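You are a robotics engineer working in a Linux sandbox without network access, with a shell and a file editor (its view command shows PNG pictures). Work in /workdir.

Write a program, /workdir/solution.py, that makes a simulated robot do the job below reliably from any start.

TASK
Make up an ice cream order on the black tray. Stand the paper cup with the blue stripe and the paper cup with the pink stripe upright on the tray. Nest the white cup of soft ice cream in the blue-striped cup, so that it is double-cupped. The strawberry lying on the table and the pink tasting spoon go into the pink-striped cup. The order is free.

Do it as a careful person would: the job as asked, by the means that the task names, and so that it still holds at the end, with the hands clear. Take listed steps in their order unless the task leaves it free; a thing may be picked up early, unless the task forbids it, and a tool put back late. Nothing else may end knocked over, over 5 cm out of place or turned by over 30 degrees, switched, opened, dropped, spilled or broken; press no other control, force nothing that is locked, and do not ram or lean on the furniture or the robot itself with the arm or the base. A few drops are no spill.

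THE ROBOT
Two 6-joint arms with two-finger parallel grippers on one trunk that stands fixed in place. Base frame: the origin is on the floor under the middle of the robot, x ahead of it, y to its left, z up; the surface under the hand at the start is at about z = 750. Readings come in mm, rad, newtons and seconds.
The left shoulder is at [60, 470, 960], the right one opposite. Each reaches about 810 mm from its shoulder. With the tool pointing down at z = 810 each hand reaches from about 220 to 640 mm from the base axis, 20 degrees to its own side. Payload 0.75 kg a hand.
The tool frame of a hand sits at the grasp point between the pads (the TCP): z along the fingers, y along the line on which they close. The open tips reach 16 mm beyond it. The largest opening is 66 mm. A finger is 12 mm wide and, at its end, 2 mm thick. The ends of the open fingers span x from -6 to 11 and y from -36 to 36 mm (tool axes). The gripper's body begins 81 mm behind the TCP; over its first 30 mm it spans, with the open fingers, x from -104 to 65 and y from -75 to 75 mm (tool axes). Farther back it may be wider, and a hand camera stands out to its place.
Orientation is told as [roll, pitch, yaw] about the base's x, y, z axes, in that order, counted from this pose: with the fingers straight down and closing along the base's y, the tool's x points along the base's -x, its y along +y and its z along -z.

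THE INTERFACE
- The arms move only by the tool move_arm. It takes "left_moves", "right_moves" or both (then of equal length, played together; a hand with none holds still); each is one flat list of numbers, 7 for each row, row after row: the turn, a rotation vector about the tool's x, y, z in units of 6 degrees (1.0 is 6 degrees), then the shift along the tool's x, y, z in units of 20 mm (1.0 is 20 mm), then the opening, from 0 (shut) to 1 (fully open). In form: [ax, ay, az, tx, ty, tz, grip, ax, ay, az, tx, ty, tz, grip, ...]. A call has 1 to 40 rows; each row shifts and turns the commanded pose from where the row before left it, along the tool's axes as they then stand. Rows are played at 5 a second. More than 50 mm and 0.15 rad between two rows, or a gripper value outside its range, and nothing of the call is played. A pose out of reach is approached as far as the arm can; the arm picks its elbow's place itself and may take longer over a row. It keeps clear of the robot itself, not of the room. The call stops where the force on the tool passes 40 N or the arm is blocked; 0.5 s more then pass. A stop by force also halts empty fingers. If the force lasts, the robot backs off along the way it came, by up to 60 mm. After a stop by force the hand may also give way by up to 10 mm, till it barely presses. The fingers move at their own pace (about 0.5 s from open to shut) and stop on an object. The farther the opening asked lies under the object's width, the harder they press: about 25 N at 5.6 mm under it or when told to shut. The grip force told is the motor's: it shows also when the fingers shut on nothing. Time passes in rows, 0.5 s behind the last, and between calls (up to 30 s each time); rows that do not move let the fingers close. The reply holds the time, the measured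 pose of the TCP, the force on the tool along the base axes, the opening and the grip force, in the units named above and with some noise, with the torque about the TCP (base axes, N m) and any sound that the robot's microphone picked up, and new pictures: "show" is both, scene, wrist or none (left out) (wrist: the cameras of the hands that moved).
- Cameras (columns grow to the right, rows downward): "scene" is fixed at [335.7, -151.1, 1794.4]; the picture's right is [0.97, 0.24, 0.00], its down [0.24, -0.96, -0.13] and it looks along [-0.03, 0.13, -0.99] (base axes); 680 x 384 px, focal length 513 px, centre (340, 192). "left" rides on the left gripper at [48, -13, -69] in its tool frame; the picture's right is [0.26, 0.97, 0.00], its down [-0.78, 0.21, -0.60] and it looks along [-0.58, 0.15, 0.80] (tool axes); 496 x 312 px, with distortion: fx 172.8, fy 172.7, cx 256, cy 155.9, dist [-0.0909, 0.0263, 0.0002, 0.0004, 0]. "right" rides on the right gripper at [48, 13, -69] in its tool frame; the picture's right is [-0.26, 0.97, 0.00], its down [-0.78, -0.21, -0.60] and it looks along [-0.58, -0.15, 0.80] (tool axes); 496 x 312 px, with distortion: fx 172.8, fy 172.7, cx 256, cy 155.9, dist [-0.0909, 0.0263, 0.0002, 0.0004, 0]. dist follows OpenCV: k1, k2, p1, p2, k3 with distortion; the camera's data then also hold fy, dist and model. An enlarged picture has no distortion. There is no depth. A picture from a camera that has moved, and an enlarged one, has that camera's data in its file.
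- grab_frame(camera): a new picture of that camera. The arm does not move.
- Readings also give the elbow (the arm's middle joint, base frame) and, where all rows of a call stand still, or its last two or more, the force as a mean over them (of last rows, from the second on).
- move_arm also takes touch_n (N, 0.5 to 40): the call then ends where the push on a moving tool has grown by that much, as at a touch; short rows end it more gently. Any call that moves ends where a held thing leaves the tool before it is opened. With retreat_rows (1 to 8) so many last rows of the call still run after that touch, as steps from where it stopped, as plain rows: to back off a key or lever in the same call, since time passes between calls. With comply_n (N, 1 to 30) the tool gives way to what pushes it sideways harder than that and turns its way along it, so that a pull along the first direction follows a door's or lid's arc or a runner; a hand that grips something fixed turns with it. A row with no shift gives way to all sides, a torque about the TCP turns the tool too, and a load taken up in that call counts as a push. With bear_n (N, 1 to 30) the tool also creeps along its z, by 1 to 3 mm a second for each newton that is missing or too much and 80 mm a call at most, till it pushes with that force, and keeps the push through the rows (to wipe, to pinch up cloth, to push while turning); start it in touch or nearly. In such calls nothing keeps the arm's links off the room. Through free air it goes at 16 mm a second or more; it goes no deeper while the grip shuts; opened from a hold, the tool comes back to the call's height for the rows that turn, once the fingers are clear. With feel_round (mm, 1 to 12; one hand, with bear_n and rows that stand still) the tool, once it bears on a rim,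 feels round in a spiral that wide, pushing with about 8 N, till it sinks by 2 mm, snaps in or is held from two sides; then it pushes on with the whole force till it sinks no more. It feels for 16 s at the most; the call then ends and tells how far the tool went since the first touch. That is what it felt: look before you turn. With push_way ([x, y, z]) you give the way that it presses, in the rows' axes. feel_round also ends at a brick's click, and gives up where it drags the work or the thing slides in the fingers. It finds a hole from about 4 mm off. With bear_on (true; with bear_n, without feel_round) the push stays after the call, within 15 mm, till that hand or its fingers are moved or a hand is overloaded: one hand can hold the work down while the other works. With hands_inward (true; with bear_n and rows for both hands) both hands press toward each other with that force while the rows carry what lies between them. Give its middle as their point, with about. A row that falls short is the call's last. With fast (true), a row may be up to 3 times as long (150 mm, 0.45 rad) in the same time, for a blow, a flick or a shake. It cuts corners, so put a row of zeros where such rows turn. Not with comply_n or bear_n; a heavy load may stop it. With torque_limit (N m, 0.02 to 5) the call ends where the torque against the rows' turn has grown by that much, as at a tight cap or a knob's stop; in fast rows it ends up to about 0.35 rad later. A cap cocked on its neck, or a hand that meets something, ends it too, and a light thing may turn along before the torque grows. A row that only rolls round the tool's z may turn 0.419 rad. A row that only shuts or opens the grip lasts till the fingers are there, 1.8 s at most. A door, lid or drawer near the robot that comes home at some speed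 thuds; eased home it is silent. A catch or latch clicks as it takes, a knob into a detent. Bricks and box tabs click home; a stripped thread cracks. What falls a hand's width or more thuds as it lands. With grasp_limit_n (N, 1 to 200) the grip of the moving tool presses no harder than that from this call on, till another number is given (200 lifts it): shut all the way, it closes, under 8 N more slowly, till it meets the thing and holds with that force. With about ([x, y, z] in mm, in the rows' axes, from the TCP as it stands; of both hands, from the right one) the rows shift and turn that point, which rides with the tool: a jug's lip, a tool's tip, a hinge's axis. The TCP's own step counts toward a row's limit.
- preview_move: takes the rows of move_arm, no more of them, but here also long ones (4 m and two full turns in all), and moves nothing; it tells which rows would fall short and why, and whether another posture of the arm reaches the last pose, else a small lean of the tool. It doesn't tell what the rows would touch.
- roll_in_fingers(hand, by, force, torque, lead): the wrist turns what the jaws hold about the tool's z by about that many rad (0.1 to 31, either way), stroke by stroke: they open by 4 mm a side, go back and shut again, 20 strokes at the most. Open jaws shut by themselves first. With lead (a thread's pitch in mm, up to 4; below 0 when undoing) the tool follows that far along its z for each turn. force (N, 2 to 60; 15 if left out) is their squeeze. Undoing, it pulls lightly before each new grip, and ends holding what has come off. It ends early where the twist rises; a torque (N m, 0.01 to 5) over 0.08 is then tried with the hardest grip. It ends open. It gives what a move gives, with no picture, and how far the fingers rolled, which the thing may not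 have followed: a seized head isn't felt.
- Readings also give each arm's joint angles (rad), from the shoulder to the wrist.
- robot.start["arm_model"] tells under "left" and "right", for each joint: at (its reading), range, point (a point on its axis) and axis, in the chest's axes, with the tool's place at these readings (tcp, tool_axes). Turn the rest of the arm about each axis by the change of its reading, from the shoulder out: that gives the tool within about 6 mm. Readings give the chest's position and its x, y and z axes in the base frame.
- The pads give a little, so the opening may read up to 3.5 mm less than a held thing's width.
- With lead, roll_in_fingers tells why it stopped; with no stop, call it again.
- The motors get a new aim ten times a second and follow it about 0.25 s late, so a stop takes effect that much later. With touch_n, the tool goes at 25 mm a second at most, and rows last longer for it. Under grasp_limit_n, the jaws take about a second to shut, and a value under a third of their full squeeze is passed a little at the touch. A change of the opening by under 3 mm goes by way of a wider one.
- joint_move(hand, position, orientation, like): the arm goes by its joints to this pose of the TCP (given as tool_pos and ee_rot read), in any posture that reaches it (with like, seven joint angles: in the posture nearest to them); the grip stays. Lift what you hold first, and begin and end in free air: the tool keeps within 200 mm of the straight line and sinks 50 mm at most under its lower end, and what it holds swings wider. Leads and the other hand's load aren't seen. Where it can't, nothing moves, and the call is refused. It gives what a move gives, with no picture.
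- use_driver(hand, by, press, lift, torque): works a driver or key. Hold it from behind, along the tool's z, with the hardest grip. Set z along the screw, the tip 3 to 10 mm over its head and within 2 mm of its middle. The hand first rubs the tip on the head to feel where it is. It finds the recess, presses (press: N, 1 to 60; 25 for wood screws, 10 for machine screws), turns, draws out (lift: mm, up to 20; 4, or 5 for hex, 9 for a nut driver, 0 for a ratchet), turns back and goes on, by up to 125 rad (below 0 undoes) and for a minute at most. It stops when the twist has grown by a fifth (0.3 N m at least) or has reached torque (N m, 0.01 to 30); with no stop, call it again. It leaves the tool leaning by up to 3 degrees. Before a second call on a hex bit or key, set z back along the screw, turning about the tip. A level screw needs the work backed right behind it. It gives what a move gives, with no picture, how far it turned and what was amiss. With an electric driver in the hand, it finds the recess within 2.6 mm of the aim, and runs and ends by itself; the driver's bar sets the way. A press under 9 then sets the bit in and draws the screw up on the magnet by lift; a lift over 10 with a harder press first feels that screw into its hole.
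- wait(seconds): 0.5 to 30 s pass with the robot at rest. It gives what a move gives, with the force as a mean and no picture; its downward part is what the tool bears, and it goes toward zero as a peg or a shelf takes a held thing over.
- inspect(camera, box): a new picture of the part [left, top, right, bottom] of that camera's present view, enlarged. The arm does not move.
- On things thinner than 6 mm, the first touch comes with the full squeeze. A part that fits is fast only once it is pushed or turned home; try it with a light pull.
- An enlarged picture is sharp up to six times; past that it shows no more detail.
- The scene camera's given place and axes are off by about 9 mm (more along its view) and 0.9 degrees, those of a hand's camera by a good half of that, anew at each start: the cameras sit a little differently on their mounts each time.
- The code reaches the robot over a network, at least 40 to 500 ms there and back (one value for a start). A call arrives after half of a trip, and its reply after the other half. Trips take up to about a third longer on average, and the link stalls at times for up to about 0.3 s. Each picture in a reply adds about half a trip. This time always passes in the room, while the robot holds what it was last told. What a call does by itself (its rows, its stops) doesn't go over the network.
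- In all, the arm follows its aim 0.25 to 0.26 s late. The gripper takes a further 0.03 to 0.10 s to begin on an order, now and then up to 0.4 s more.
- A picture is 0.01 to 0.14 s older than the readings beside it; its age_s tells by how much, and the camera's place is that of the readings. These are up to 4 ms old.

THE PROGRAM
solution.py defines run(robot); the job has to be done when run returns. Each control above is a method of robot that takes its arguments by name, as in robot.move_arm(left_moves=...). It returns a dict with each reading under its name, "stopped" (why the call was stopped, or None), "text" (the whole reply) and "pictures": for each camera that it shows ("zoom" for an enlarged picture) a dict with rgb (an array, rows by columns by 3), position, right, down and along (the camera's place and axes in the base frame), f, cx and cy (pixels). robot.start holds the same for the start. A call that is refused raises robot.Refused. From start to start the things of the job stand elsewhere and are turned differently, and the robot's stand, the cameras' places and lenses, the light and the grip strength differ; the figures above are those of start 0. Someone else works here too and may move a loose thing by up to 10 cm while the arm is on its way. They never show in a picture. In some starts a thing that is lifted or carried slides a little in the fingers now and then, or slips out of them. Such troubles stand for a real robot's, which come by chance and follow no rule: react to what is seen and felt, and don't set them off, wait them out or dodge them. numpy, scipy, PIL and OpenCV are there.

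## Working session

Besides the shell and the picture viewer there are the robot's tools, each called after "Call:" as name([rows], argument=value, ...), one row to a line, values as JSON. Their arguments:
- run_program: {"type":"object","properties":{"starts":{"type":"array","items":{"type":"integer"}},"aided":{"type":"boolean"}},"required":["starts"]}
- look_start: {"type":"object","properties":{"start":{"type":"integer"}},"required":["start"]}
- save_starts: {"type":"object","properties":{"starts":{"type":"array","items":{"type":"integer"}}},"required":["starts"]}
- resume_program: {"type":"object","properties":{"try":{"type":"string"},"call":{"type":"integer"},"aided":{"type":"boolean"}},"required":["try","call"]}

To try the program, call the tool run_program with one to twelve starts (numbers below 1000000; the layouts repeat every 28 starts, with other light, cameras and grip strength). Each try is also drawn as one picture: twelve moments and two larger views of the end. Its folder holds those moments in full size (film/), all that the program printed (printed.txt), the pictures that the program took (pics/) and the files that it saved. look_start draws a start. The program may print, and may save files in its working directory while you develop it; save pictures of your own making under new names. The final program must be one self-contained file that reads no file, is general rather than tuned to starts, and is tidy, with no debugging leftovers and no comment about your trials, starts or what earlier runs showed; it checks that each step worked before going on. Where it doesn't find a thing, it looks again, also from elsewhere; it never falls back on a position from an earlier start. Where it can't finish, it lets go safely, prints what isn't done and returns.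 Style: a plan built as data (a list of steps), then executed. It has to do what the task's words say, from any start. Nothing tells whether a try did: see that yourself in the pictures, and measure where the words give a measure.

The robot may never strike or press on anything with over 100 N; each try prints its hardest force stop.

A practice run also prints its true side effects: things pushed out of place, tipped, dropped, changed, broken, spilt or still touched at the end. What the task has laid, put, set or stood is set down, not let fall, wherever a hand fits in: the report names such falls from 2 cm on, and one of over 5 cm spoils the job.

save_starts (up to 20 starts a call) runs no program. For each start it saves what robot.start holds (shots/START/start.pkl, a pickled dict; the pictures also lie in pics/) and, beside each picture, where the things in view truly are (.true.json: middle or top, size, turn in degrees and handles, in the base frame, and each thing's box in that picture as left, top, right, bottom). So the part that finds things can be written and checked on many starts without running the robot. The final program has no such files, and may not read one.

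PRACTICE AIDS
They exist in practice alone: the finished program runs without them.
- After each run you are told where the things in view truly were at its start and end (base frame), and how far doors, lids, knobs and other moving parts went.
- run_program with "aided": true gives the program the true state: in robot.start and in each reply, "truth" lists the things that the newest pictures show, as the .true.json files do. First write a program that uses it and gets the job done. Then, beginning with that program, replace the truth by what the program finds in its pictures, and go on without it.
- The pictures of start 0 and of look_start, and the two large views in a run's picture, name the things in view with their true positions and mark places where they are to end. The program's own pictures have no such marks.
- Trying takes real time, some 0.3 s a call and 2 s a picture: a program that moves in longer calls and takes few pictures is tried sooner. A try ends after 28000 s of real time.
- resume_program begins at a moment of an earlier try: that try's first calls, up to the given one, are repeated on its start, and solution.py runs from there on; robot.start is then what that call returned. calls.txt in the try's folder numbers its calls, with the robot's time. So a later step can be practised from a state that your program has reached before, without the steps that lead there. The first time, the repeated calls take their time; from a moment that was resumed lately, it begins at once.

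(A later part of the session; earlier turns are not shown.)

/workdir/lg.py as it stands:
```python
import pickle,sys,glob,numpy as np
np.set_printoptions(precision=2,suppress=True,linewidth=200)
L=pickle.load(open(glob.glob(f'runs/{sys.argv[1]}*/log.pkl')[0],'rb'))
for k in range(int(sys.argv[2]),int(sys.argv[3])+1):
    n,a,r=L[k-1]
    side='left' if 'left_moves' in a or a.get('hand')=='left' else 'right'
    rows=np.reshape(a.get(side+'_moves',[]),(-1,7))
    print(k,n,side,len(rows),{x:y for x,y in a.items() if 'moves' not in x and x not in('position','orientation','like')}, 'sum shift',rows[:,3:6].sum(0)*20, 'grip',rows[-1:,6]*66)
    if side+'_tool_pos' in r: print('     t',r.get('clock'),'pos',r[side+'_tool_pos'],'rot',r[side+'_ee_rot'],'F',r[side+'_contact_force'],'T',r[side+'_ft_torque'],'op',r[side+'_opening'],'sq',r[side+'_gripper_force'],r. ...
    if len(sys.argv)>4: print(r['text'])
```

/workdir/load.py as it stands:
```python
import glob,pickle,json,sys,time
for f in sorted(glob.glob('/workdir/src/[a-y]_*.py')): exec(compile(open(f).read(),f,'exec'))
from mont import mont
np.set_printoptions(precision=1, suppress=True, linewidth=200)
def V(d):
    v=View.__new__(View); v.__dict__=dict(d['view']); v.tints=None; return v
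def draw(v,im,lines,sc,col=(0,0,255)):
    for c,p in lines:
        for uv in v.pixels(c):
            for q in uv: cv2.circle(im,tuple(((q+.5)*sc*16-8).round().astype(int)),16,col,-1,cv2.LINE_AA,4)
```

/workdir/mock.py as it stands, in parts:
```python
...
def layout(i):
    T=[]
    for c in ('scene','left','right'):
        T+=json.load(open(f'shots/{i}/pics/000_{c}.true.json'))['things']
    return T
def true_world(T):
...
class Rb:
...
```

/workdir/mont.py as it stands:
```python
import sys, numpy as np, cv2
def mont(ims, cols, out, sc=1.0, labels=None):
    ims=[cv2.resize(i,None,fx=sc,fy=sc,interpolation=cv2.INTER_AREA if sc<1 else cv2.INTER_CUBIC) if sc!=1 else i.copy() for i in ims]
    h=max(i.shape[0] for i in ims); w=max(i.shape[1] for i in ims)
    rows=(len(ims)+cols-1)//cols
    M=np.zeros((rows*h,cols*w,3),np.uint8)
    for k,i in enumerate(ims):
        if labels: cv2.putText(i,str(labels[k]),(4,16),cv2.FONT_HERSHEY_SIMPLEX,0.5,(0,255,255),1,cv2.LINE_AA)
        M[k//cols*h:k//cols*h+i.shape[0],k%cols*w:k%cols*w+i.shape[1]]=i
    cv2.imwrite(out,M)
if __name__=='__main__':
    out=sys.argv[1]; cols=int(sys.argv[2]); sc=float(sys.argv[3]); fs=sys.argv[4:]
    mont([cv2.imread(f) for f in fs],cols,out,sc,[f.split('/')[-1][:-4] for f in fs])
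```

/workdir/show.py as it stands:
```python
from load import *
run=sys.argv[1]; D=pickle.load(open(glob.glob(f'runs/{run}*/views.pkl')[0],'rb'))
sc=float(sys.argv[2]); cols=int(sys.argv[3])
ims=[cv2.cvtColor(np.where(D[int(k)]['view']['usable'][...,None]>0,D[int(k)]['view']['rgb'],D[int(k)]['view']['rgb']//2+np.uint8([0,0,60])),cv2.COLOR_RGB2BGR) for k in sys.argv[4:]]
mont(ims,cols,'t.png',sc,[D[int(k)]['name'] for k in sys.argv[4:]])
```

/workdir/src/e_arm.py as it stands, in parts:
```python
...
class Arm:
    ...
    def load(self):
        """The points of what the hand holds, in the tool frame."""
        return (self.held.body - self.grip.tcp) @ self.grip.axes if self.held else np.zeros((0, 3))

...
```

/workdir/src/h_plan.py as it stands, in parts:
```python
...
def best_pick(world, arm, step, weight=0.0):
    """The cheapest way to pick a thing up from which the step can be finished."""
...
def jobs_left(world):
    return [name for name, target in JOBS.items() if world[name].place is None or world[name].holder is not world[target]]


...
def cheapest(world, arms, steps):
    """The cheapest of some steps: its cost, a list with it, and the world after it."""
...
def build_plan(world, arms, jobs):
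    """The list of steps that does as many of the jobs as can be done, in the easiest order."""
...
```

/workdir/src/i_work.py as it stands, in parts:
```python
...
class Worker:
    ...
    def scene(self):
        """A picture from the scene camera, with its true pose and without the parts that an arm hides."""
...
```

View /workdir/t.png

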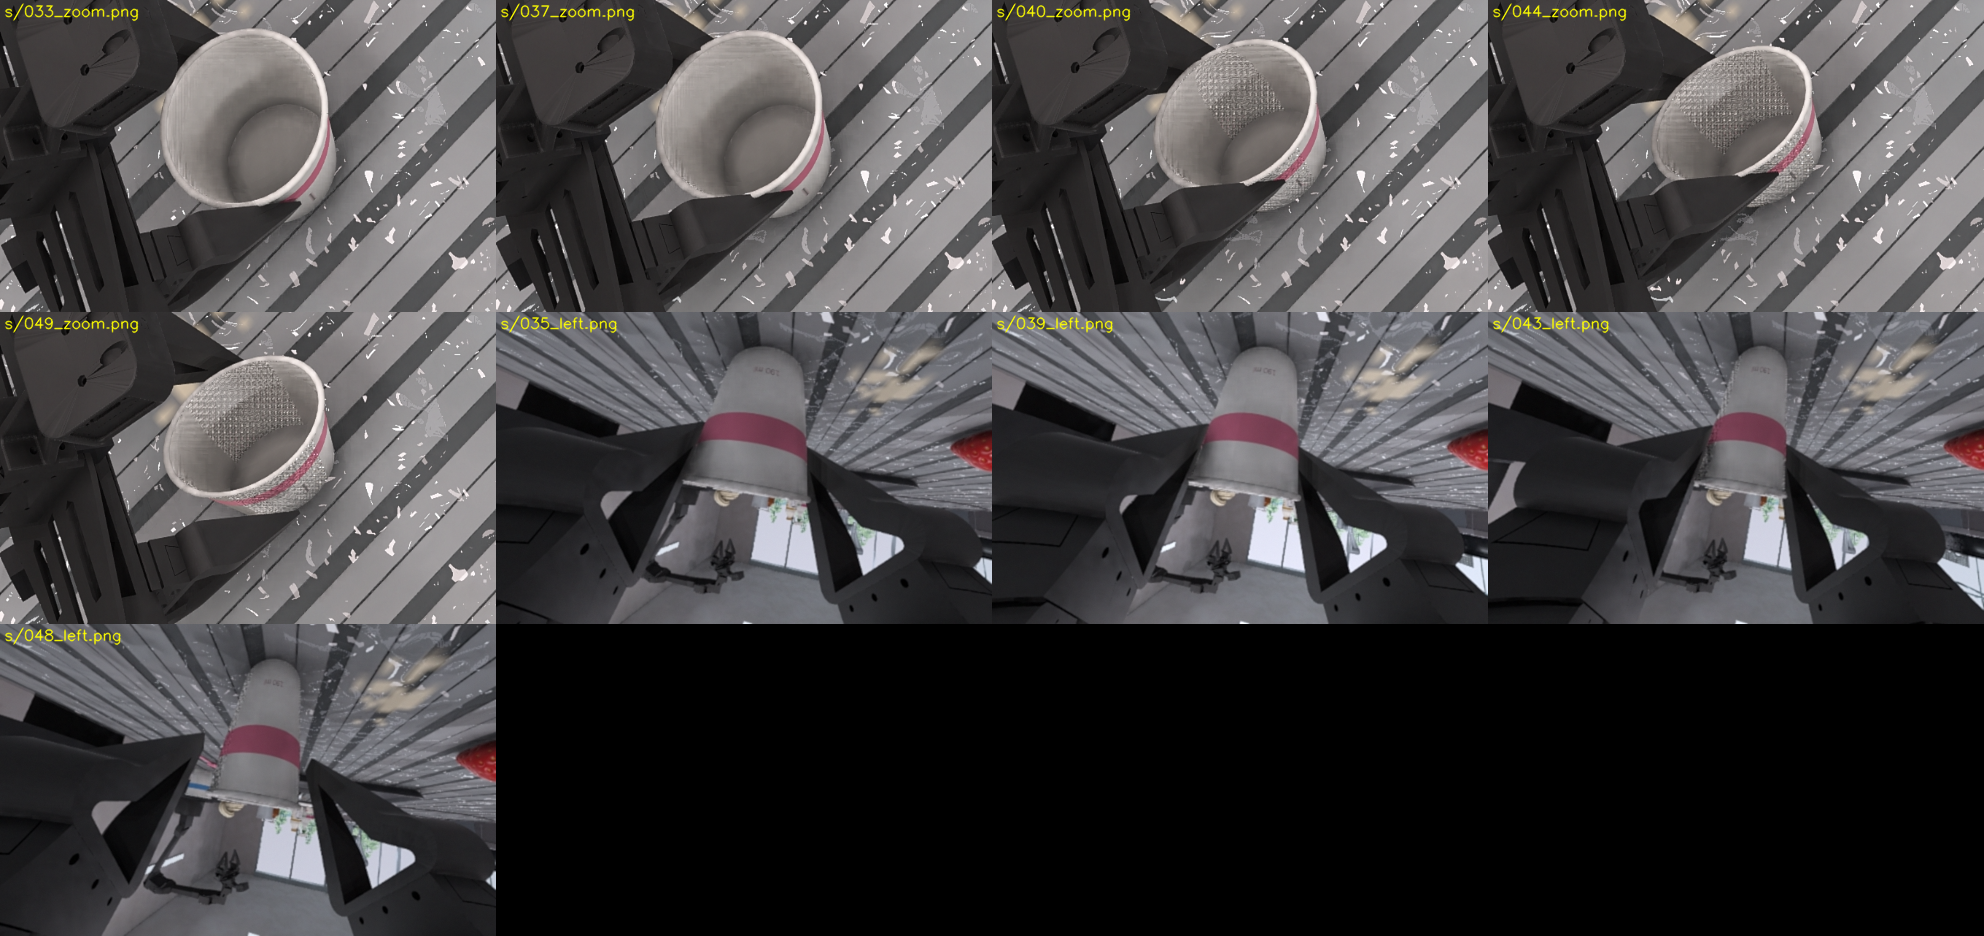

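```bash
cd /workdir && cat > solution.py <<'E'
import numpy as np, cv2
def run(robot):
    def show(r,tag):
        print(tag,r['clock'],r['left_tool_pos'],'op',r['left_opening'],'sq',r['left_gripper_force'],[l[:70] for l in r['text'].split('\n') if 'heard' in l or 'stopped' in l])
        return 'crack' in r['text']
    for f in (1,1.5,2,2.5,3,3.5,4,5,6):
        for k in range(3):
            r=robot.move_arm(left_moves=[0,0,0,0,0,0,0]*5,grasp_limit_n=f)
            if show(r,f): return
        if show(robot.wait(seconds=4),'wait'): return
E
```

```text
(no output)
```

Call:
resume_program(try="013_start119", call=22, aided=true)

```text
start 119: the program ran to its end; ended at 176 s after 36 calls; force stops 0; side effects: paper cup is still touched; picture: runs/015_start119/film.png
truly, at the start (base frame, mm): blue striped paper cup middle [273.0, -148.0, 786.0], turned -89.0 degrees; serving tray middle [626.0, -100.0, 758.0], turned -90.0 degrees; small white ice cream cup middle [384.0, -116.0, 804.0], turned -75.0 degrees; pink striped paper cup middle [495.0, 199.0, 786.0], turned -133.0 degrees; strawberry middle [663.0, 150.0, 765.0], turned 78.0 degrees; tasting spoon middle [351.0, 2.0, 752.0], turned -84.0 degrees; marker pen middle [550.0, -320.0, 759.0], turned -85.0 degrees
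truly, at the end (base frame, mm): blue striped paper cup middle [273.0, -148.0, 786.0], turned -89.0 degrees; serving tray middle [626.0, -100.0, 758.0], turned -90.0 degrees; small white ice cream cup middle [384.0, -116.0, 804.0], turned -75.0 degrees; pink striped paper cup middle [499.0, 196.0, 797.0], turned -134.0 degrees; strawberry middle [663.0, 150.0, 765.0], turned 78.0 degrees; tasting spoon middle [351.0, 2.0, 752.0], turned -84.0 degrees; tasting spoon middle [671.0, 403.0, 752.0], turned -89.0 degrees; tasting spoon middle [707.0, 395.0, 752.0], turned -85.0 degrees; sundae bowl middle [340.0, -670.0, 773.0], turned -90.0 degrees; paper cup middle [555.0, 540.0, 786.0], turned -40.0 degrees; green striped paper cup middle [665.0, 540.0, 786.0], turned 160.0 degrees; sundae bowl middle [340.0, -805.0, 773.0], turned -90.0 degrees; marker pen middle [550.0, -320.0, 759.0], turned -85.0 degrees; kitchen scale tare button middle [514.0, -745.0, 769.0], slid to -0.0 (shut 0.0, open 2.0)
truly, parts that move: kitchen scale tare button slides from 0 (shut) to 2 (open) mm: -0 at the start, -0 to -0 on the way, -0 at the end
1 83.0 [499.4, 205.2, 806.1] op 53.0 sq 6.1 []
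1 85.5 [500.1, 204.8, 807.2] op 51.5 sq 4.0 []
1 87.3 [500.7, 204.7, 808.0] op 52.3 sq 3.4 []
wait 92.2 [501.4, 204.2, 809.3] op 52.4 sq 4.7 []
1.5 94.0 [501.6, 204.1, 809.8] op 52.4 sq 3.4 []
1.5 95.9 [501.6, 204.1, 810.4] op 52.4 sq 3.9 []
1.5 97.8 [501.8, 204.0, 810.8] op 52.4 sq 3.7 []
wait 102.6 [502.1, 203.6, 811.8] op 52.4 sq 3.8 []
2 104.5 [502.2, 203.5, 812.1] op 52.4 sq 3.3 []
2 106.3 [502.4, 203.6, 812.5] op 52.4 sq 3.4 []
2 108.2 [502.5, 203.5, 812.8] op 52.4 sq 4.2 []
wait 113.0 [502.6, 203.4, 813.4] op 52.4 sq 3.7 []
2.5 114.9 [502.7, 203.4, 813.7] op 52.4 sq 3.4 []
2.5 116.8 [502.8, 203.4, 813.9] op 52.4 sq 3.9 []
2.5 118.7 [502.7, 203.5, 814.0] op 52.4 sq 3.6 []
wait 123.6 [502.9, 203.4, 814.6] op 52.4 sq 3.7 []
3 125.4 [502.9, 203.3, 814.7] op 52.4 sq 3.8 []
3 127.3 [502.9, 203.3, 814.9] op 52.4 sq 3.8 []
3 129.2 [503.0, 203.3, 815.1] op 52.4 sq 3.7 []
wait 134.0 [503.0, 203.3, 815.6] op 52.4 sq 3.6 []
3.5 135.9 [503.0, 203.3, 815.8] op 52.4 sq 4.0 []
3.5 137.8 [503.1, 203.3, 815.9] op 52.4 sq 3.7 []
3.5 139.7 [503.1, 203.3, 816.0] op 52.4 sq 3.3 []
wait 144.5 [503.4, 203.1, 816.4] op 52.4 sq 3.5 []
4 146.3 [503.4, 203.1, 816.5] op 52.4 sq 3.5 []
4 148.2 [503.5, 203.1, 816.6] op 52.4 sq 3.9 []
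4 150.1 [503.5, 203.1, 816.7] op 52.4 sq 4.0 []
wait 154.9 [503.4, 203.0, 816.9] op 52.4 sq 3.9 []
5 156.9 [503.5, 203.0, 817.0] op 52.4 sq 3.3 []
5 158.8 [503.5, 203.0, 817.1] op 52.4 sq 3.2 []
5 160.7 [503.5, 203.0, 817.1] op 52.4 sq 3.4 []
wait 165.6 [503.6, 202.9, 817.3] op 52.4 sq 3.7 []
6 167.5 [503.6, 202.9, 817.4] op 52.4 sq 3.7 []
6 169.4 [503.6, 203.1, 817.8] op 52.4 sq 4.5 []
6 171.3 [503.6, 203.1, 817.9] op 52.4 sq 3.4 []
wait 176.2 [503.7, 203.1, 818.0] op 52.4 sq 3.7 []
```

```bash
cd /workdir && python3 lg.py 013_start121 53 58; python3 show.py 013_start121 1.3 3 15 16 17
```

```text
53 move_arm left 24 {} sum shift [-202.44   27.68  272.17] grip [66.]
     t 163.3 pos [508.2, 279.0, 841.8] rot [-0.035, -0.457, -1.466] F [-0.4, 1.5, 10.3] T [0.07, 0.08, -0.21] op 65.7 sq 0.1 None
54 move_arm left 1 {'show': 'wrist'} sum shift [0. 0. 0.] grip [66.]
     t 164.4 pos [507.9, 279.3, 838.0] rot [-0.04, -0.454, -1.463] F [1.2, 0.2, 6.8] T [0.01, 0.26, -0.17] op 65.8 sq 0.2 None
55 move_arm left 9 {} sum shift [29.03 61.46  3.54] grip [66.]
     t 168.8 pos [561.1, 304.7, 809.2] rot [-0.047, -0.843, -1.445] F [-15.9, 0.2, 4.5] T [0.29, -0.18, 0.17] op 65.8 sq 0.0 None
56 move_arm left 1 {'show': 'wrist'} sum shift [0. 0. 0.] grip [66.]
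     t 169.9 pos [561.3, 304.7, 809.3] rot [-0.047, -0.843, -1.445] F [-14.1, -0.7, 4.0] T [0.33, -0.19, 0.19] op 65.8 sq 0.0 None
57 move_arm left 9 {} sum shift [-17.35 -25.19 -44.2 ] grip [66.]
     t 173.6 pos [535.0, 321.1, 840.0] rot [-0.021, -0.462, -1.466] F [18.2, -0.9, -6.3] T [-0.17, 0.33, -0.16] op 65.8 sq 0.1 None
58 move_arm left 1 {'show': 'wrist'} sum shift [0. 0. 0.] grip [66.]
     t 174.7 pos [534.5, 320.9, 839.8] rot [-0.021, -0.457, -1.467] F [10.3, -0.9, -6.1] T [-0.12, 0.13, -0.04] op 65.8 sq 0.2 None
```

View /workdir/t.png

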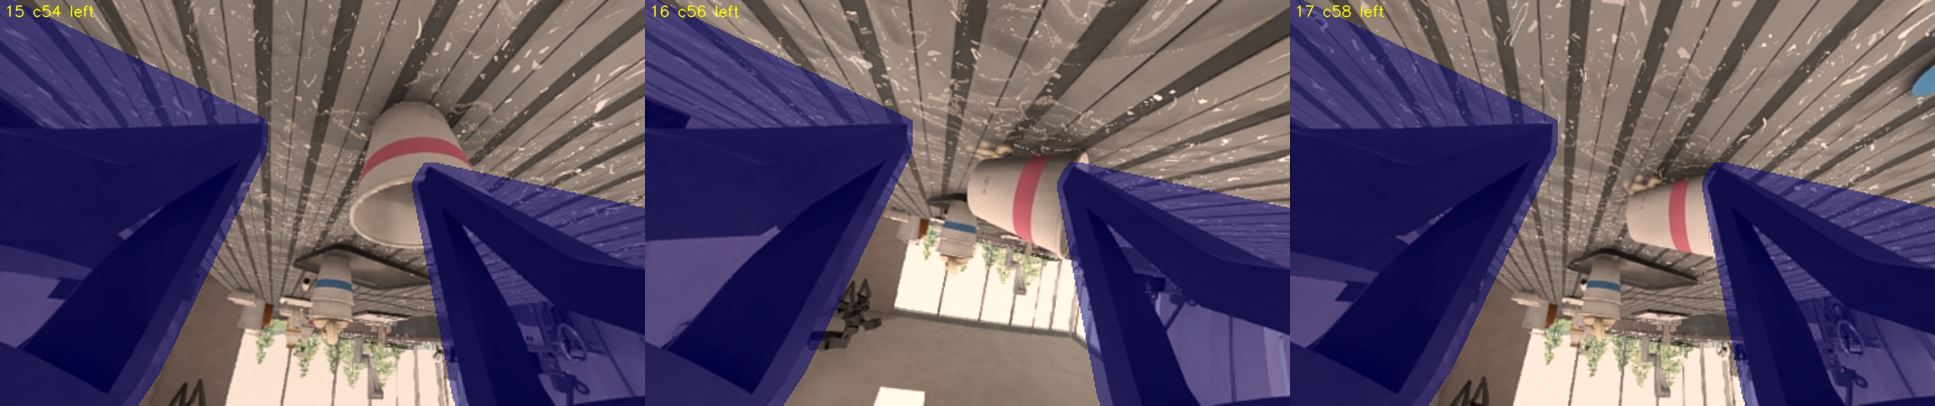

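```bash
cd /workdir && cat > solution.py <<'E'
import numpy as np, cv2
def run(robot):
    def show(r,tag):
        t=[(x['centre'],x['tilt']) for x in r.get('truth',[]) if 'pink str' in x['name']] if r.get('pictures') else ''
        print(tag,r['clock'],r['left_tool_pos'],'op',r['left_opening'],'sq',r['left_gripper_force'],[l[:70] for l in r['text'].split('\n') if 'heard' in l or 'stopped' in l],t)
        return 'crack' in r['text']
    def grip(w,n=5,**k): return robot.move_arm(left_moves=[0,0,0,0,0,0,w/66]*n,**k)
    for w in (61,59,57.5,56):
        show(grip(w,6,grasp_limit_n=6),w)
        for k in range(4): show(grip(w,2),'  hold')
        show(grip(66),'open')
    w=57
    show(grip(w,8,grasp_limit_n=6),w); show(grip(w,2,show='wrist'),'  hold')
    up=np.array([-1,0,-1])*.707*.5
    show(robot.move_arm(left_moves=[0,0,0,*(up*[-1,1,1]),w/66]*4,show='wrist'),'lift')
    for k in range(2):
        show(robot.move_arm(left_moves=[0,0,0,0,-.75,0,w/66]*8),'side')
        show(robot.move_arm(left_moves=[0,0,0,0,.75,0,w/66]*8,show='wrist'),'back')
E
```

```text
(no output)
```

Call:
resume_program(try="013_start119", call=22, aided=true)

```text
start 119: the program ran to its end; ended at 136 s after 31 calls; force stops 0; side effects: paper cup is still touched; picture: runs/016_start119/film.png
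truly, at the start (base frame, mm): blue striped paper cup middle [273.0, -148.0, 786.0], turned -89.0 degrees; serving tray middle [626.0, -100.0, 758.0], turned -90.0 degrees; small white ice cream cup middle [384.0, -116.0, 804.0], turned -75.0 degrees; pink striped paper cup middle [495.0, 199.0, 786.0], turned -133.0 degrees; strawberry middle [663.0, 150.0, 765.0], turned 78.0 degrees; tasting spoon middle [351.0, 2.0, 752.0], turned -84.0 degrees; marker pen middle [550.0, -320.0, 759.0], turned -85.0 degrees
truly, at the end (base frame, mm): blue striped paper cup middle [273.0, -148.0, 786.0], turned -89.0 degrees; serving tray middle [626.0, -100.0, 758.0], turned -90.0 degrees; small white ice cream cup middle [384.0, -116.0, 804.0], turned -75.0 degrees; pink striped paper cup middle [509.0, 235.0, 803.0], turned -134.0 degrees; strawberry middle [663.0, 150.0, 765.0], turned 78.0 degrees; tasting spoon middle [351.0, 2.0, 752.0], turned -84.0 degrees; tasting spoon middle [671.0, 403.0, 752.0], turned -89.0 degrees; tasting spoon middle [707.0, 395.0, 752.0], turned -85.0 degrees; paper cup middle [555.0, 540.0, 786.0], turned -40.0 degrees; sundae bowl middle [340.0, -670.0, 773.0], turned -90.0 degrees; green striped paper cup middle [665.0, 540.0, 786.0], turned 160.0 degrees; sundae bowl middle [340.0, -805.0, 773.0], turned -90.0 degrees; kitchen scale tare button middle [514.0, -745.0, 769.0], slid to -0.0 (shut 0.0, open 2.0); marker pen middle [550.0, -320.0, 759.0], turned -85.0 degrees
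truly, parts that move: kitchen scale tare button slides from 0 (shut) to 2 (open) mm: -0 at the start, -0 to -0 on the way, -0 at the end
61 82.5 [499.4, 205.3, 805.7] op 61.3 sq 0.1 [] 
  hold 83.8 [499.7, 205.2, 806.2] op 61.3 sq 0.2 [] 
  hold 85.0 [500.3, 205.0, 806.7] op 61.3 sq 0.9 [] 
  hold 86.3 [500.5, 204.9, 807.2] op 61.3 sq 0.5 [] 
  hold 87.5 [500.6, 204.7, 807.4] op 61.3 sq 0.2 [] 
open 89.6 [500.6, 204.5, 808.0] op 66.0 sq 0.0 [] 
59 91.5 [501.2, 204.4, 808.6] op 59.6 sq 2.5 ['stopped in row 5 (left hand): the held thing left the tool; the comman'] 
  hold 92.8 [501.2, 204.4, 808.6] op 59.2 sq 0.9 [] 
  hold 94.1 [501.1, 204.5, 808.6] op 59.2 sq 0.9 [] 
  hold 95.3 [501.1, 204.5, 808.5] op 59.2 sq 0.9 [] 
  hold 96.6 [501.0, 204.6, 808.5] op 59.2 sq 0.6 [] 
open 98.6 [500.9, 204.9, 808.3] op 66.0 sq 0.1 [] 
57.5 101.3 [501.2, 204.5, 808.8] op 58.0 sq 0.8 ['stopped in row 6 (left hand): the held thing left the tool; the comman'] 
  hold 102.6 [501.2, 204.7, 808.7] op 57.8 sq 1.8 [] 
  hold 103.9 [501.2, 204.8, 808.7] op 57.8 sq 1.6 [] 
  hold 105.2 [501.3, 204.8, 808.8] op 57.8 sq 2.0 [] 
  hold 106.5 [501.3, 204.7, 808.8] op 57.8 sq 0.9 [] 
open 108.5 [501.2, 204.8, 808.8] op 65.8 sq 0.0 [] 
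56 111.2 [502.0, 204.3, 809.0] op 56.9 sq 1.0 ['stopped in row 6 (left hand): the held thing left the tool; the comman'] 
  hold 113.1 [502.2, 204.1, 809.3] op 57.5 sq 6.8 [] 
  hold 114.4 [502.2, 204.3, 809.2] op 58.1 sq 2.2 [] 
  hold 116.3 [502.3, 204.2, 809.4] op 66.2 sq 0.0 [] 
  hold 118.1 [502.1, 204.4, 809.3] op 63.0 sq 0.1 [] 
open 120.0 [502.3, 204.3, 809.5] op 66.1 sq 0.0 [] 
57 122.3 [502.1, 204.2, 809.7] op 57.1 sq 1.2 ['stopped in row 5 (left hand): the held thing left the tool; the comman'] 
  hold 123.6 [502.1, 204.2, 809.7] op 57.1 sq 1.8 [] [([497.0, 197.0, 786.0], 0)]
lift 125.4 [513.4, 241.4, 812.2] op 57.1 sq 1.3 [] [([509.0, 234.0, 788.0], 0)]
side 128.1 [398.0, 277.0, 806.9] op 56.7 sq 0.8 [] 
back 130.5 [513.1, 242.6, 815.2] op 56.7 sq 0.6 [] [([509.0, 235.0, 801.0], 2)]
side 133.2 [399.2, 277.2, 806.6] op 56.9 sq 0.4 [] 
back 135.6 [513.0, 243.3, 815.5] op 56.9 sq 0.8 [] [([509.0, 236.0, 803.0], 2)]
```

```bash
cd /workdir && sed -n 41,135p runs/013_start113/printed.txt | cut -c1-190
```

```text
      in place blue cup: True (array([-1.5, -1. ,  1.3]), 0.78) [3.6 3. ]
    c46 fingers 66: opening 66.0 squeeze 0.0 tcp [658.  -79.5 842.9] tilt 56 stretch 551
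  [13 c49] right look at tcp [ 617.7 -115.2  896.1] corr [0.4 0.  0. ]
      white cup: found [1.05] [663.6 -74.3 780. ] in blue cup  moved 2.8 err [3.6 2.7] true [660.0, -77.0, 833.0] tilt 0 z [779.0, 887.0]
STEP left spoon -> pink cup [ 0.  0. 26.] (call 49, t 129.7)
    c51 fingers 26: opening 26.2 squeeze 0.1 tcp [ 301.1  501.  1051.8] tilt 0 stretch 372
  [14 c53] left look at tcp [371.9 162.8 809. ] corr [0.9 1.1 0.5]
      spoon: found [0.15] [415.9 159.3 753. ] in table  moved 0.9 err [4.9 0.3] yaw err 0
  [15 c55] left look at tcp [378.2 178.2 806.1] corr [-0.2  0.1 -0.1]
      in place spoon: True None [4.9 0.3]
    c59 settle(1.5) [-0.3 -1.6  4.1] -> [-0.1 -2.   3.6]
    c60 fingers 0: opening 6.5 squeeze 16.4 tcp [394.1 174.8 769.6] tilt 17 stretch 397
    c61 lifted: opening 0.0 squeeze 23.5
Trying again: the spoon slipped from the left hand.
    c62 fingers 18: opening 17.6 squeeze 0.0 tcp [393.3 177.1 801.8] tilt 16 stretch 399
SURVEY (call 63)
  [16 c65] scene, offset -0.6680470697958434
      tray: found 0.9 [595.2 -57.2 754. ] in None  err [1.2 0.8] yaw err -0
      white cup: found [0.74, 0.16] [662.6 -75.1 754. ] in tray  err [2.6 1.9]
      spoon: found [0.3] [420.1 162.3 753. ] in table  err [4.1 1.3] yaw err 0
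      strawberry: found [0.25] [692.5 207.1 765. ] in table  err [8.5 2.1] yaw err -0
      strawberry: found [0.41] [692.6 207.  765. ] in table  moved 0.2 err [8.6 2. ] yaw err -1
  [18 c68] left look at tcp [270.1 300.8 959.5] corr [-0.8  1.2 -0.7]
      cup: found [0.52] [420.3 267.1 750. ] in table pink moved 1.2 err [4.3 0.1]
  [19 c71] right look at tcp [ 269.  -300.6  962.9] corr [-0.1 -0.5 -0.9]
  [20 c73] right look at tcp [ 481.8 -178.2  901.4] corr [-0.8  0.5 -0.7]
      white cup: found [0.96] [663.3 -74.6 780. ] in blue cup  moved 26.0 err [3.3 2.4] true [660.0, -77.0, 833.0] tilt 0 z [779.0, 887.0]
   missing [] left ['spoon', 'strawberry', 'pink cup'] others [array([617.3, 590.8]), array([508.2, 590.3])] shift [array([12.1,  2.9,  0.9]), array([5.9, 5.5, 0.5])]
STEP left spoon -> pink cup [ 0.  0. 26.] (call 73, t 197.8)
    c75 fingers 26: opening 25.8 squeeze 0.0 tcp [ 302.   500.  1050.6] tilt 0 stretch 371
  [21 c77] left look at tcp [378.6 163.7 805.7] corr [ 0.6 -0.  -0.9]
      spoon: found [0.14] [420.8 159.7 753. ] in table  moved 2.7 err [ 4.8 -1.3] yaw err 0
  [22 c79] left look at tcp [383.7 178.9 803.1] corr [-0.1 -0.  -0.3]
      in place spoon: True None [ 4.8 -1.3]
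   !! call 81 move_arm stopped in row 1 (left hand): the force on the tool passed its limit at 40 N (the readings are from after the stop); the commanded pose is now the measured one
Trying again: the left arm stopped short: stopped in row 1 (left hand): the force on the tool passed its limit at 40 N (the readings are from after the stop); the commanded pose is now the m
    c83 fingers 44: opening 43.1 squeeze 0.0 tcp [398.4 182.4 771.7] tilt 16 stretch 399
SURVEY (call 85)
  [23 c87] scene, offset -0.6680470697958434
      tray: found 0.9 [595.2 -57.2 754. ] in None  err [1.2 0.8] yaw err -0
      white cup: found [0.74, 0.16] [662.2 -75.1 754. ] in tray  err [2.2 1.9]
      spoon: found [0.3] [420.1 162.3 753. ] in table  err [4.1 1.3] yaw err 0
      strawberry: found [0.25] [692.5 207.1 765. ] in table  err [8.5 2.1] yaw err -0
      strawberry: found [0.41] [692.6 207.  765. ] in table  moved 0.2 err [8.6 2. ] yaw err -1
  [25 c90] left look at tcp [269.1 298.1 958.1] corr [-0.9  0.6 -0.4]
      cup: found [0.68] [420.1 267.5 750. ] in table pink moved 0.8 err [4.1 0.5]
  [26 c93] right look at tcp [ 270.4 -299.8  959.1] corr [ 0.2 -0.3 -1. ]
  [27 c95] right look at tcp [ 478.4 -178.3  897. ] corr [-0.6  0.5 -1.1]
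      white cup: found [0.95] [663.3 -74.2 780. ] in blue cup  moved 26.0 err [3.3 2.8] true [660.0, -77.0, 833.0] tilt 0 z [779.0, 887.0]
   missing [] left ['spoon', 'strawberry', 'pink cup'] others [array([617.3, 590.8]), array([508.2, 590.3])] shift [array([12.3,  3.6,  1.4]), array([5.9, 5.5, 0.4])]
STEP left spoon -> pink cup [ 0.  0. 26.] (call 95, t 262.0)
    c97 fingers 26: opening 25.8 squeeze 0.1 tcp [ 301.7  500.5 1050.1] tilt 0 stretch 370
  [28 c99] left look at tcp [377.4 166.  804.3] corr [ 0.2  0.8 -1.2]
      spoon: found [0.13] [420.8 161.5 753. ] in table  moved 1.1 err [4.8 0.5] yaw err 1
  [29 c101] left look at tcp [384.2 180.5 801.9] corr [-0.3 -0.4 -0.5]
      in place spoon: True None [4.8 0.5]
   !! call 103 move_arm stopped in row 1 (left hand): the force on the tool passed its limit at 40 N (the readings are from after the stop); the commanded pose is now the measured one
Trying again: the left arm stopped short: stopped in row 1 (left hand): the force on the tool passed its limit at 40 N (the readings are from after the stop); the commanded pose is now the m
    c105 fingers 44: opening 43.8 squeeze 0.0 tcp [395.9 180.4 771.7] tilt 16 stretch 398
SURVEY (call 107)
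  [30 c109] scene, offset -0.6680470697958434
      tray: found 0.9 [595.2 -57.2 754. ] in None  err [1.2 0.8] yaw err -0
      white cup: found [0.74, 0.16] [662.6 -75.1 754. ] in tray  err [2.6 1.9]
      spoon: found [0.32] [420.  162.5 753. ] in table  err [4.  1.5] yaw err 0
      strawberry: found [0.26] [692.4 207.  765. ] in table  err [8.4 2. ] yaw err -1
      strawberry: found [0.41] [692.6 207.  765. ] in table  moved 0.2 err [8.6 2. ] yaw err -1
  [32 c112] left look at tcp [271.  298.6 960.4] corr [-0.9  0.9 -0.5]
      cup: found [0.68] [420.  267.1 750. ] in table pink moved 1.0 err [4.  0.1]
  [33 c115] right look at tcp [ 268.3 -300.5  955.6] corr [ 0.4 -0.4 -1.1]
  [34 c117] right look at tcp [ 479.3 -178.8  894. ] corr [-0.8 -0.1 -0.6]
      white cup: found [0.94] [663.1 -74.3 780. ] in blue cup  moved 26.0 err [3.1 2.7] true [660.0, -77.0, 833.0] tilt 0 z [779.0, 887.0]
   missing [] left ['spoon', 'strawberry', 'pink cup'] others [array([617.3, 590.8]), array([508.2, 590.3])] shift [array([11.8,  3. ,  1.4]), array([5.8, 5.5, 0.3])]
STEP left spoon -> pink cup [ 0.  0. 26.] (call 117, t 328.9)
    c119 fingers 26: opening 25.9 squeeze 0.0 tcp [ 301.7  498.9 1051.4] tilt 0 stretch 371
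  [35 c121] left look at tcp [377.9 162.9 806.7] corr [ 0.7  0.2 -1. ]
      spoon: found [0.16] [420.9 160.9 753. ] in table  moved 1.8 err [ 4.9 -0.1] yaw err 1
  [36 c123] left look at tcp [384.  178.9 801.7] corr [-0.2 -0.3 -0.9]
      in place spoon: True None [ 4.9 -0.1]
   !! call 126 move_arm stopped in row 1 (left hand): the force on the tool passed its limit at 40 N (the readings are from after the stop); the commanded pose is now the measured one
Trying again: the left arm stopped short: stopped in row 1 (left hand): the force on the tool passed its limit at 40 N (the readings are from after the stop); the commanded pose is now the m
    c128 fingers 44: opening 43.5 squeeze 0.1 tcp [394.7 180.  771.4] tilt 16 stretch 400
SURVEY (call 130)
  [37 c132] scene, offset -0.6680470697958434
      tray: found 0.9 [595.2 -57.2 754. ] in None  err [1.2 0.8] yaw err -0
      white cup: found [0.74, 0.16] [662.6 -74.7 754. ] in tray  err [2.6 2.3]
      spoon: found [0.3] [420.1 162.4 753. ] in table  err [4.1 1.4] yaw err -0
      strawberry: found [0.25] [692.5 207.1 765. ] in table  err [8.5 2.1] yaw err -0
      strawberry: found [0.41] [692.6 207.  765. ] in table  moved 0.2 err [8.6 2. ] yaw err -1
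  [39 c135] left look at tcp [269.  300.4 960.7] corr [-0.4  0.3 -1.3]
      cup: found [0.71] [420.  266.8 750. ] in table pink moved 1.3 err [ 4.  -0.2]
  [40 c138] right look at tcp [ 268.5 -298.2  957.6] corr [ 0.4 -0.3 -1.1]
  [41 c140] right look at tcp [ 478.9 -178.6  892.1] corr [-0.8  0.1 -0.7]
      white cup: found [0.94] [662.8 -74.5 780. ] in blue cup  moved 26.0 err [2.8 2.5] true [660.0, -77.0, 833.0] tilt 0 z [779.0, 887.0]
   missing [] left ['spoon', 'strawberry', 'pink cup'] others [array([617.3, 590.8]), array([508.2, 590.3])] shift [array([11.8,  2.4,  1.8]), array([5.6, 5.5, 0.1])]
STEP left strawberry -> pink cup [ 0.  0. 26.] (call 140, t 396.9)
```

```bash
cd /workdir && cat mock.py mock2.py load.py; grep -n "fingers 0" runs/01[23]*/printed.txt | cut -c1-170; python3 - <<'E'
import json,glob
for t in json.load(open(glob.glob('shots/0/pics/*scene.true.json')[0])):
    if any(k in t['name'] for k in('spoon','straw','cup')): print({k:v for k,v in t.items() if k!='box'})
E
```

```text
from load import *
NAMES={'blue striped paper cup':'blue cup','pink striped paper cup':'pink cup','small white ice cream cup':'white cup','strawberry':'strawberry','serving tray':'tray'}
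def layout(i):
    T=[]
    for c in ('scene','left','right'):
        T+=json.load(open(f'shots/{i}/pics/000_{c}.true.json'))['things']
    return T
def true_world(T):
    w=World()
    for t in T:
        c=np.array(t['centre'],float); yaw=np.radians(t['yaw'])
        if t['name']=='serving tray': w['tray'].place=np.append(c[:2],TRAY_FLOOR); w['tray'].yaw=yaw+np.pi/2
    for t in T:
        c=np.array(t['centre'],float); yaw=np.radians(t['yaw']); n=NAMES.get(t['name'])
        if n in ('blue cup','pink cup','white cup'): w[n].stand_at(c,w)
        elif n=='strawberry': w[n].place,w[n].yaw,w[n].holder=np.append(c[:2],765),yaw,w['table']
        elif t['name']=='tasting spoon' and c[1]<300: w['spoon'].place,w['spoon'].yaw,w['spoon'].holder=np.append(c[:2],753),yaw,w['table']
    return w
class Rb:
    def __init__(s,i): s.start=pickle.load(open(f'shots/{i}/start.pkl','rb'))
if __name__=='__main__':
    for i in map(int,sys.argv[1:]) if sys.argv[1:] else range(28):
        w=true_world(layout(i)); r=Rb(i); arms={s:Arm(r,s) for s in SIGN}
        t=time.time(); plan=build_plan(w,arms,jobs_left(w)); t=time.time()-t
        out=[]
        for st in plan:
            c=best_pick(w,arms[st.side],st); out.append(f"{st.side[0]}:{st.thing[:5]}>{st.target[:4]}{st.spot[:2].astype(int).tolist() if st.target in ('tray','table') else ''} {c.cost:.1f}"); w=cheapest(w,arms,[st])[2]
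        print(i,f'{t:.1f}s',[m.name for m in w.missing()],jobs_left(w),' | '.join(out),flush=True)
# dry run of the worker with perfect perception and an ideal arm
from mock import *
class Fake(Arm):
    def jump(s,tcp,axes): s.read_q=s.joints(tcp,axes); s.command=1
    def follow(s,path,learn=True):
        s.read_q=path[-1]; LOG['rows']+=len(path)
        tcp,axes=forward(s.side,path)
        if s.held:
            low=carried(s.load(),tcp,axes)[...,2].min(-1)-TABLE
            LOG['h'].append(int(low.max())); LOG['rows_held']+=len(path)
        LOG['stretch']=max(LOG['stretch'],int(stretch(path).max()))
    def settle(s,*a): pass
    def fingers(s,width,rows=3,**k):
        s.width=min(width,66); s.opening=s.width if not k else np.mean(LOG['thing'].held_width); s.squeeze=5*bool(k)
    def look(s,o): LOG['looks']+=1; return None
for c in (Cup,IceCream,Loose,Spoon,Tray): c.sight=lambda *a:True
Worker.scene=lambda s:None
_v=vantage
def vantage2(world,arm,thing,tcp,axes,slant,d):
    p=_v(world,arm,thing,tcp,axes,slant,d)
    if p is None: LOG['v'].append('NONE'); return p
    cam=p.tcp+p.axes@arm.mount[0]-thing.marks().mean(0)
    LOG['v'].append(f"{thing.name[:3]} d{np.linalg.norm(cam):.0f} s{np.degrees(np.arccos(cam[2]/np.linalg.norm(cam))):.0f} m{np.linalg.norm(p.tcp-tcp):.0f} a{np.degrees(angle_between(p.axes,axes)):.0f} v{share_shown(arm,thing.marks(),p.tcp[None],p.axes)[0]:.2f}")
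    return p
import load
load.vantage=vantage2
for i in map(int,sys.argv[1:]):
    w=true_world(layout(i)); r=Rb(i); W=Worker(r); W.arms={s:Fake(r,s) for s in SIGN}; W.world=w; W.take_turn(None)
    plan=build_plan(w,W.arms,jobs_left(w))
    for st in plan:
        LOG=dict(rows=0,rows_held=0,h=[],v=[],looks=0,stretch=0,thing=w[st.thing]); t=time.time()
        try: W.carry_out(st)
        except Trouble as e: print('   TROUBLE',e); W.arms[st.side].held=None
        print(i,st.side[0],st.thing[:5],f'{time.time()-t:.1f}s',LOG['rows'],LOG['rows_held'],LOG['h'],LOG['stretch'],' | '.join(LOG['v']),flush=True)
import glob,pickle,json,sys,time
for f in sorted(glob.glob('/workdir/src/[a-y]_*.py')): exec(compile(open(f).read(),f,'exec'))
from mont import mont
np.set_printoptions(precision=1, suppress=True, linewidth=200)
def V(d):
    v=View.__new__(View); v.__dict__=dict(d['view']); v.tints=None; return v
def draw(v,im,lines,sc,col=(0,0,255)):
    for c,p in lines:
        for uv in v.pixels(c):
            for q in uv: cv2.circle(im,tuple(((q+.5)*sc*16-8).round().astype(int)),16,col,-1,cv2.LINE_AA,4)
runs/012_start5/printed.txt:23:    c24 fingers 0: opening 7.8 squeeze 15.1 tcp [338.9 104.1 768.8] tilt 12 stretch 431
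runs/012_start5/printed.txt:38:    c43 fingers 0: opening 31.5 squeeze 5.4 tcp [516.2 215.7 775.9] tilt 0 stretch 519
runs/013_start112/printed.txt:52:    c62 fingers 0: opening 7.8 squeeze 21.8 tcp [327.    6.7 767.2] tilt 1 stretch 522
runs/013_start112/printed.txt:71:    c83 fingers 0: opening 31.3 squeeze 5.8 tcp [477.8 154.2 777.5] tilt 12 stretch 486
runs/013_start113/printed.txt:52:    c60 fingers 0: opening 6.5 squeeze 16.4 tcp [394.1 174.8 769.6] tilt 17 stretch 397
runs/013_start113/printed.txt:141:    c152 fingers 0: opening 31.3 squeeze 3.8 tcp [688.9 205.3 781. ] tilt 37 stretch 556Traceback (most recent call last):
  File "<stdin>", line 3, in <module>
  File "<stdin>", line 3, in <genexpr>
TypeError: string indices must be integers, not 'str'
```

```bash
cd /workdir && python3 - <<'E'
import json,glob
for t in json.load(open(glob.glob('shots/0/pics/*scene.true.json')[0]))['things']:
    if any(k in t['name'] for k in('spoon','straw','cup')): print({k:v for k,v in t.items() if k!='box'})
E
cat > t.py <<'E'
from mock import *
for i in range(28):
    w=true_world(layout(i)); r=Rb(i); arms={s:Arm(r,s) for s in SIGN}
    plan=build_plan(w,arms,jobs_left(w)); out=[]
    for st in plan:
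        c=best_pick(w,arms[st.side],st); a=c.grip.axes
        if st.thing=='spoon': out.append(f"{st.side[0]} spoon lean {np.degrees(np.arcsin(a[0,2])):.0f} roll {np.degrees(np.arcsin(a[2,1])):.0f} spin {a[0,0]<0} c {c.cost:.1f}")
        elif 'cup' in st.thing: out.append(f"{st.thing[0]}{np.degrees(np.arccos(-a[2,2])):.0f}")
        w=cheapest(w,arms,[st])[2]
    print(i,' | '.join(out),flush=True)
E
timeout 550 python3 t.py
```

```text
{'name': 'blue striped paper cup', 'centre': [314.0, -99.0, 786.0], 'size': [69.0, 67.0, 71.0], 'yaw': -132.0, 'tilt': 0, 'foot_top_z': [750.0, 821.0]}
{'name': 'small white ice cream cup', 'centre': [282.0, -239.0, 804.0], 'size': [69.0, 69.0, 108.0], 'yaw': 174.0, 'tilt': 0, 'foot_top_z': [750.0, 858.0]}
{'name': 'pink striped paper cup', 'centre': [261.0, 171.0, 786.0], 'size': [69.0, 67.0, 71.0], 'yaw': -129.0, 'tilt': 0, 'foot_top_z': [750.0, 821.0]}
{'name': 'strawberry', 'centre': [480.0, 166.0, 765.0], 'size': [39.0, 34.0, 29.0], 'yaw': -82.0, 'tilt': 0, 'foot_top_z': [750.0, 779.0]}
{'name': 'tasting spoon', 'centre': [321.0, 49.0, 752.0], 'size': [108.0, 25.0, 5.0], 'yaw': 100.0, 'tilt': 0, 'foot_top_z': [750.0, 755.0]}
{'name': 'tasting spoon', 'centre': [571.0, 403.0, 752.0], 'size': [108.0, 25.0, 5.0], 'yaw': -89.0, 'tilt': 0, 'foot_top_z': [750.0, 755.0]}
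{'name': 'tasting spoon', 'centre': [607.0, 395.0, 752.0], 'size': [108.0, 25.0, 5.0], 'yaw': -85.0, 'tilt': 0, 'foot_top_z': [750.0, 755.0]}
0 l spoon lean 0 roll 0 spin False c 1.4 | p55 | b55 | w55
1 b55 | w55 | l spoon lean 12 roll 10 spin True c 1.1 | p55
2 l spoon lean 0 roll -10 spin False c 1.9 | p55 | b55 | w55
3 l spoon lean 0 roll 0 spin False c 1.3 | p55 | b55 | w55
4 l spoon lean 0 roll -10 spin True c 2.8 | p55 | b55 | w55
5 l spoon lean 25 roll 0 spin True c 0.1 | p55 | b35 | w55
6 l spoon lean 0 roll 10 spin False c 1.9 | p55 | b55 | w55
7 p55 | l spoon lean 12 roll 10 spin True c 1.0 | p55 | b55 | w55
8 l spoon lean 12 roll -10 spin True c 1.1 | p55 | b55 | w55
9 b55 | w55 | p55 | l spoon lean 12 roll -10 spin True c 1.0 | p55
10 l spoon lean 0 roll 0 spin False c 1.2 | p55 | b55 | w55
11 l spoon lean 0 roll -10 spin False c 2.2 | p55 | b35 | w55
12 l spoon lean 12 roll 10 spin True c 1.0 | p55 | b45 | w55
13 l spoon lean 12 roll 0 spin True c 0.3 | p55 | b45 | w55
14 l spoon lean 0 roll 0 spin False c 2.5 | p55 | b55 | w55
15 l spoon lean 25 roll 0 spin True c 0.1 | p55 | b55 | w55
16 l spoon lean 12 roll 0 spin True c 0.3 | p55 | b55 | w55
17 b55 | w55 | l spoon lean 0 roll -10 spin False c 2.9 | p55
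18 b55 | w55 | l spoon lean 0 roll -10 spin True c 2.1 | p55
19 l spoon lean 25 roll 10 spin True c 1.2 | p55 | b55 | w55
20 l spoon lean 0 roll -10 spin True c 2.8 | p55 | b55 | w55
21 r spoon lean 0 roll 0 spin False c 3.9 | p55 | b55 | w55
22 l spoon lean 0 roll 0 spin False c 1.6 | p55 | b55 | w55
23 l spoon lean 0 roll -10 spin False c 1.9 | p55 | b55 | w55
24 l spoon lean 0 roll -18 spin False c 4.9 | p55 | b55 | w55
25 l spoon lean 12 roll 0 spin True c 0.4 | p55 | b45 | w55
26 l spoon lean 12 roll 0 spin True c 0.3 | p55 | b55 | w55
27 l spoon lean 12 roll 0 spin True c 0.6 | p55 | b55 | w55
```

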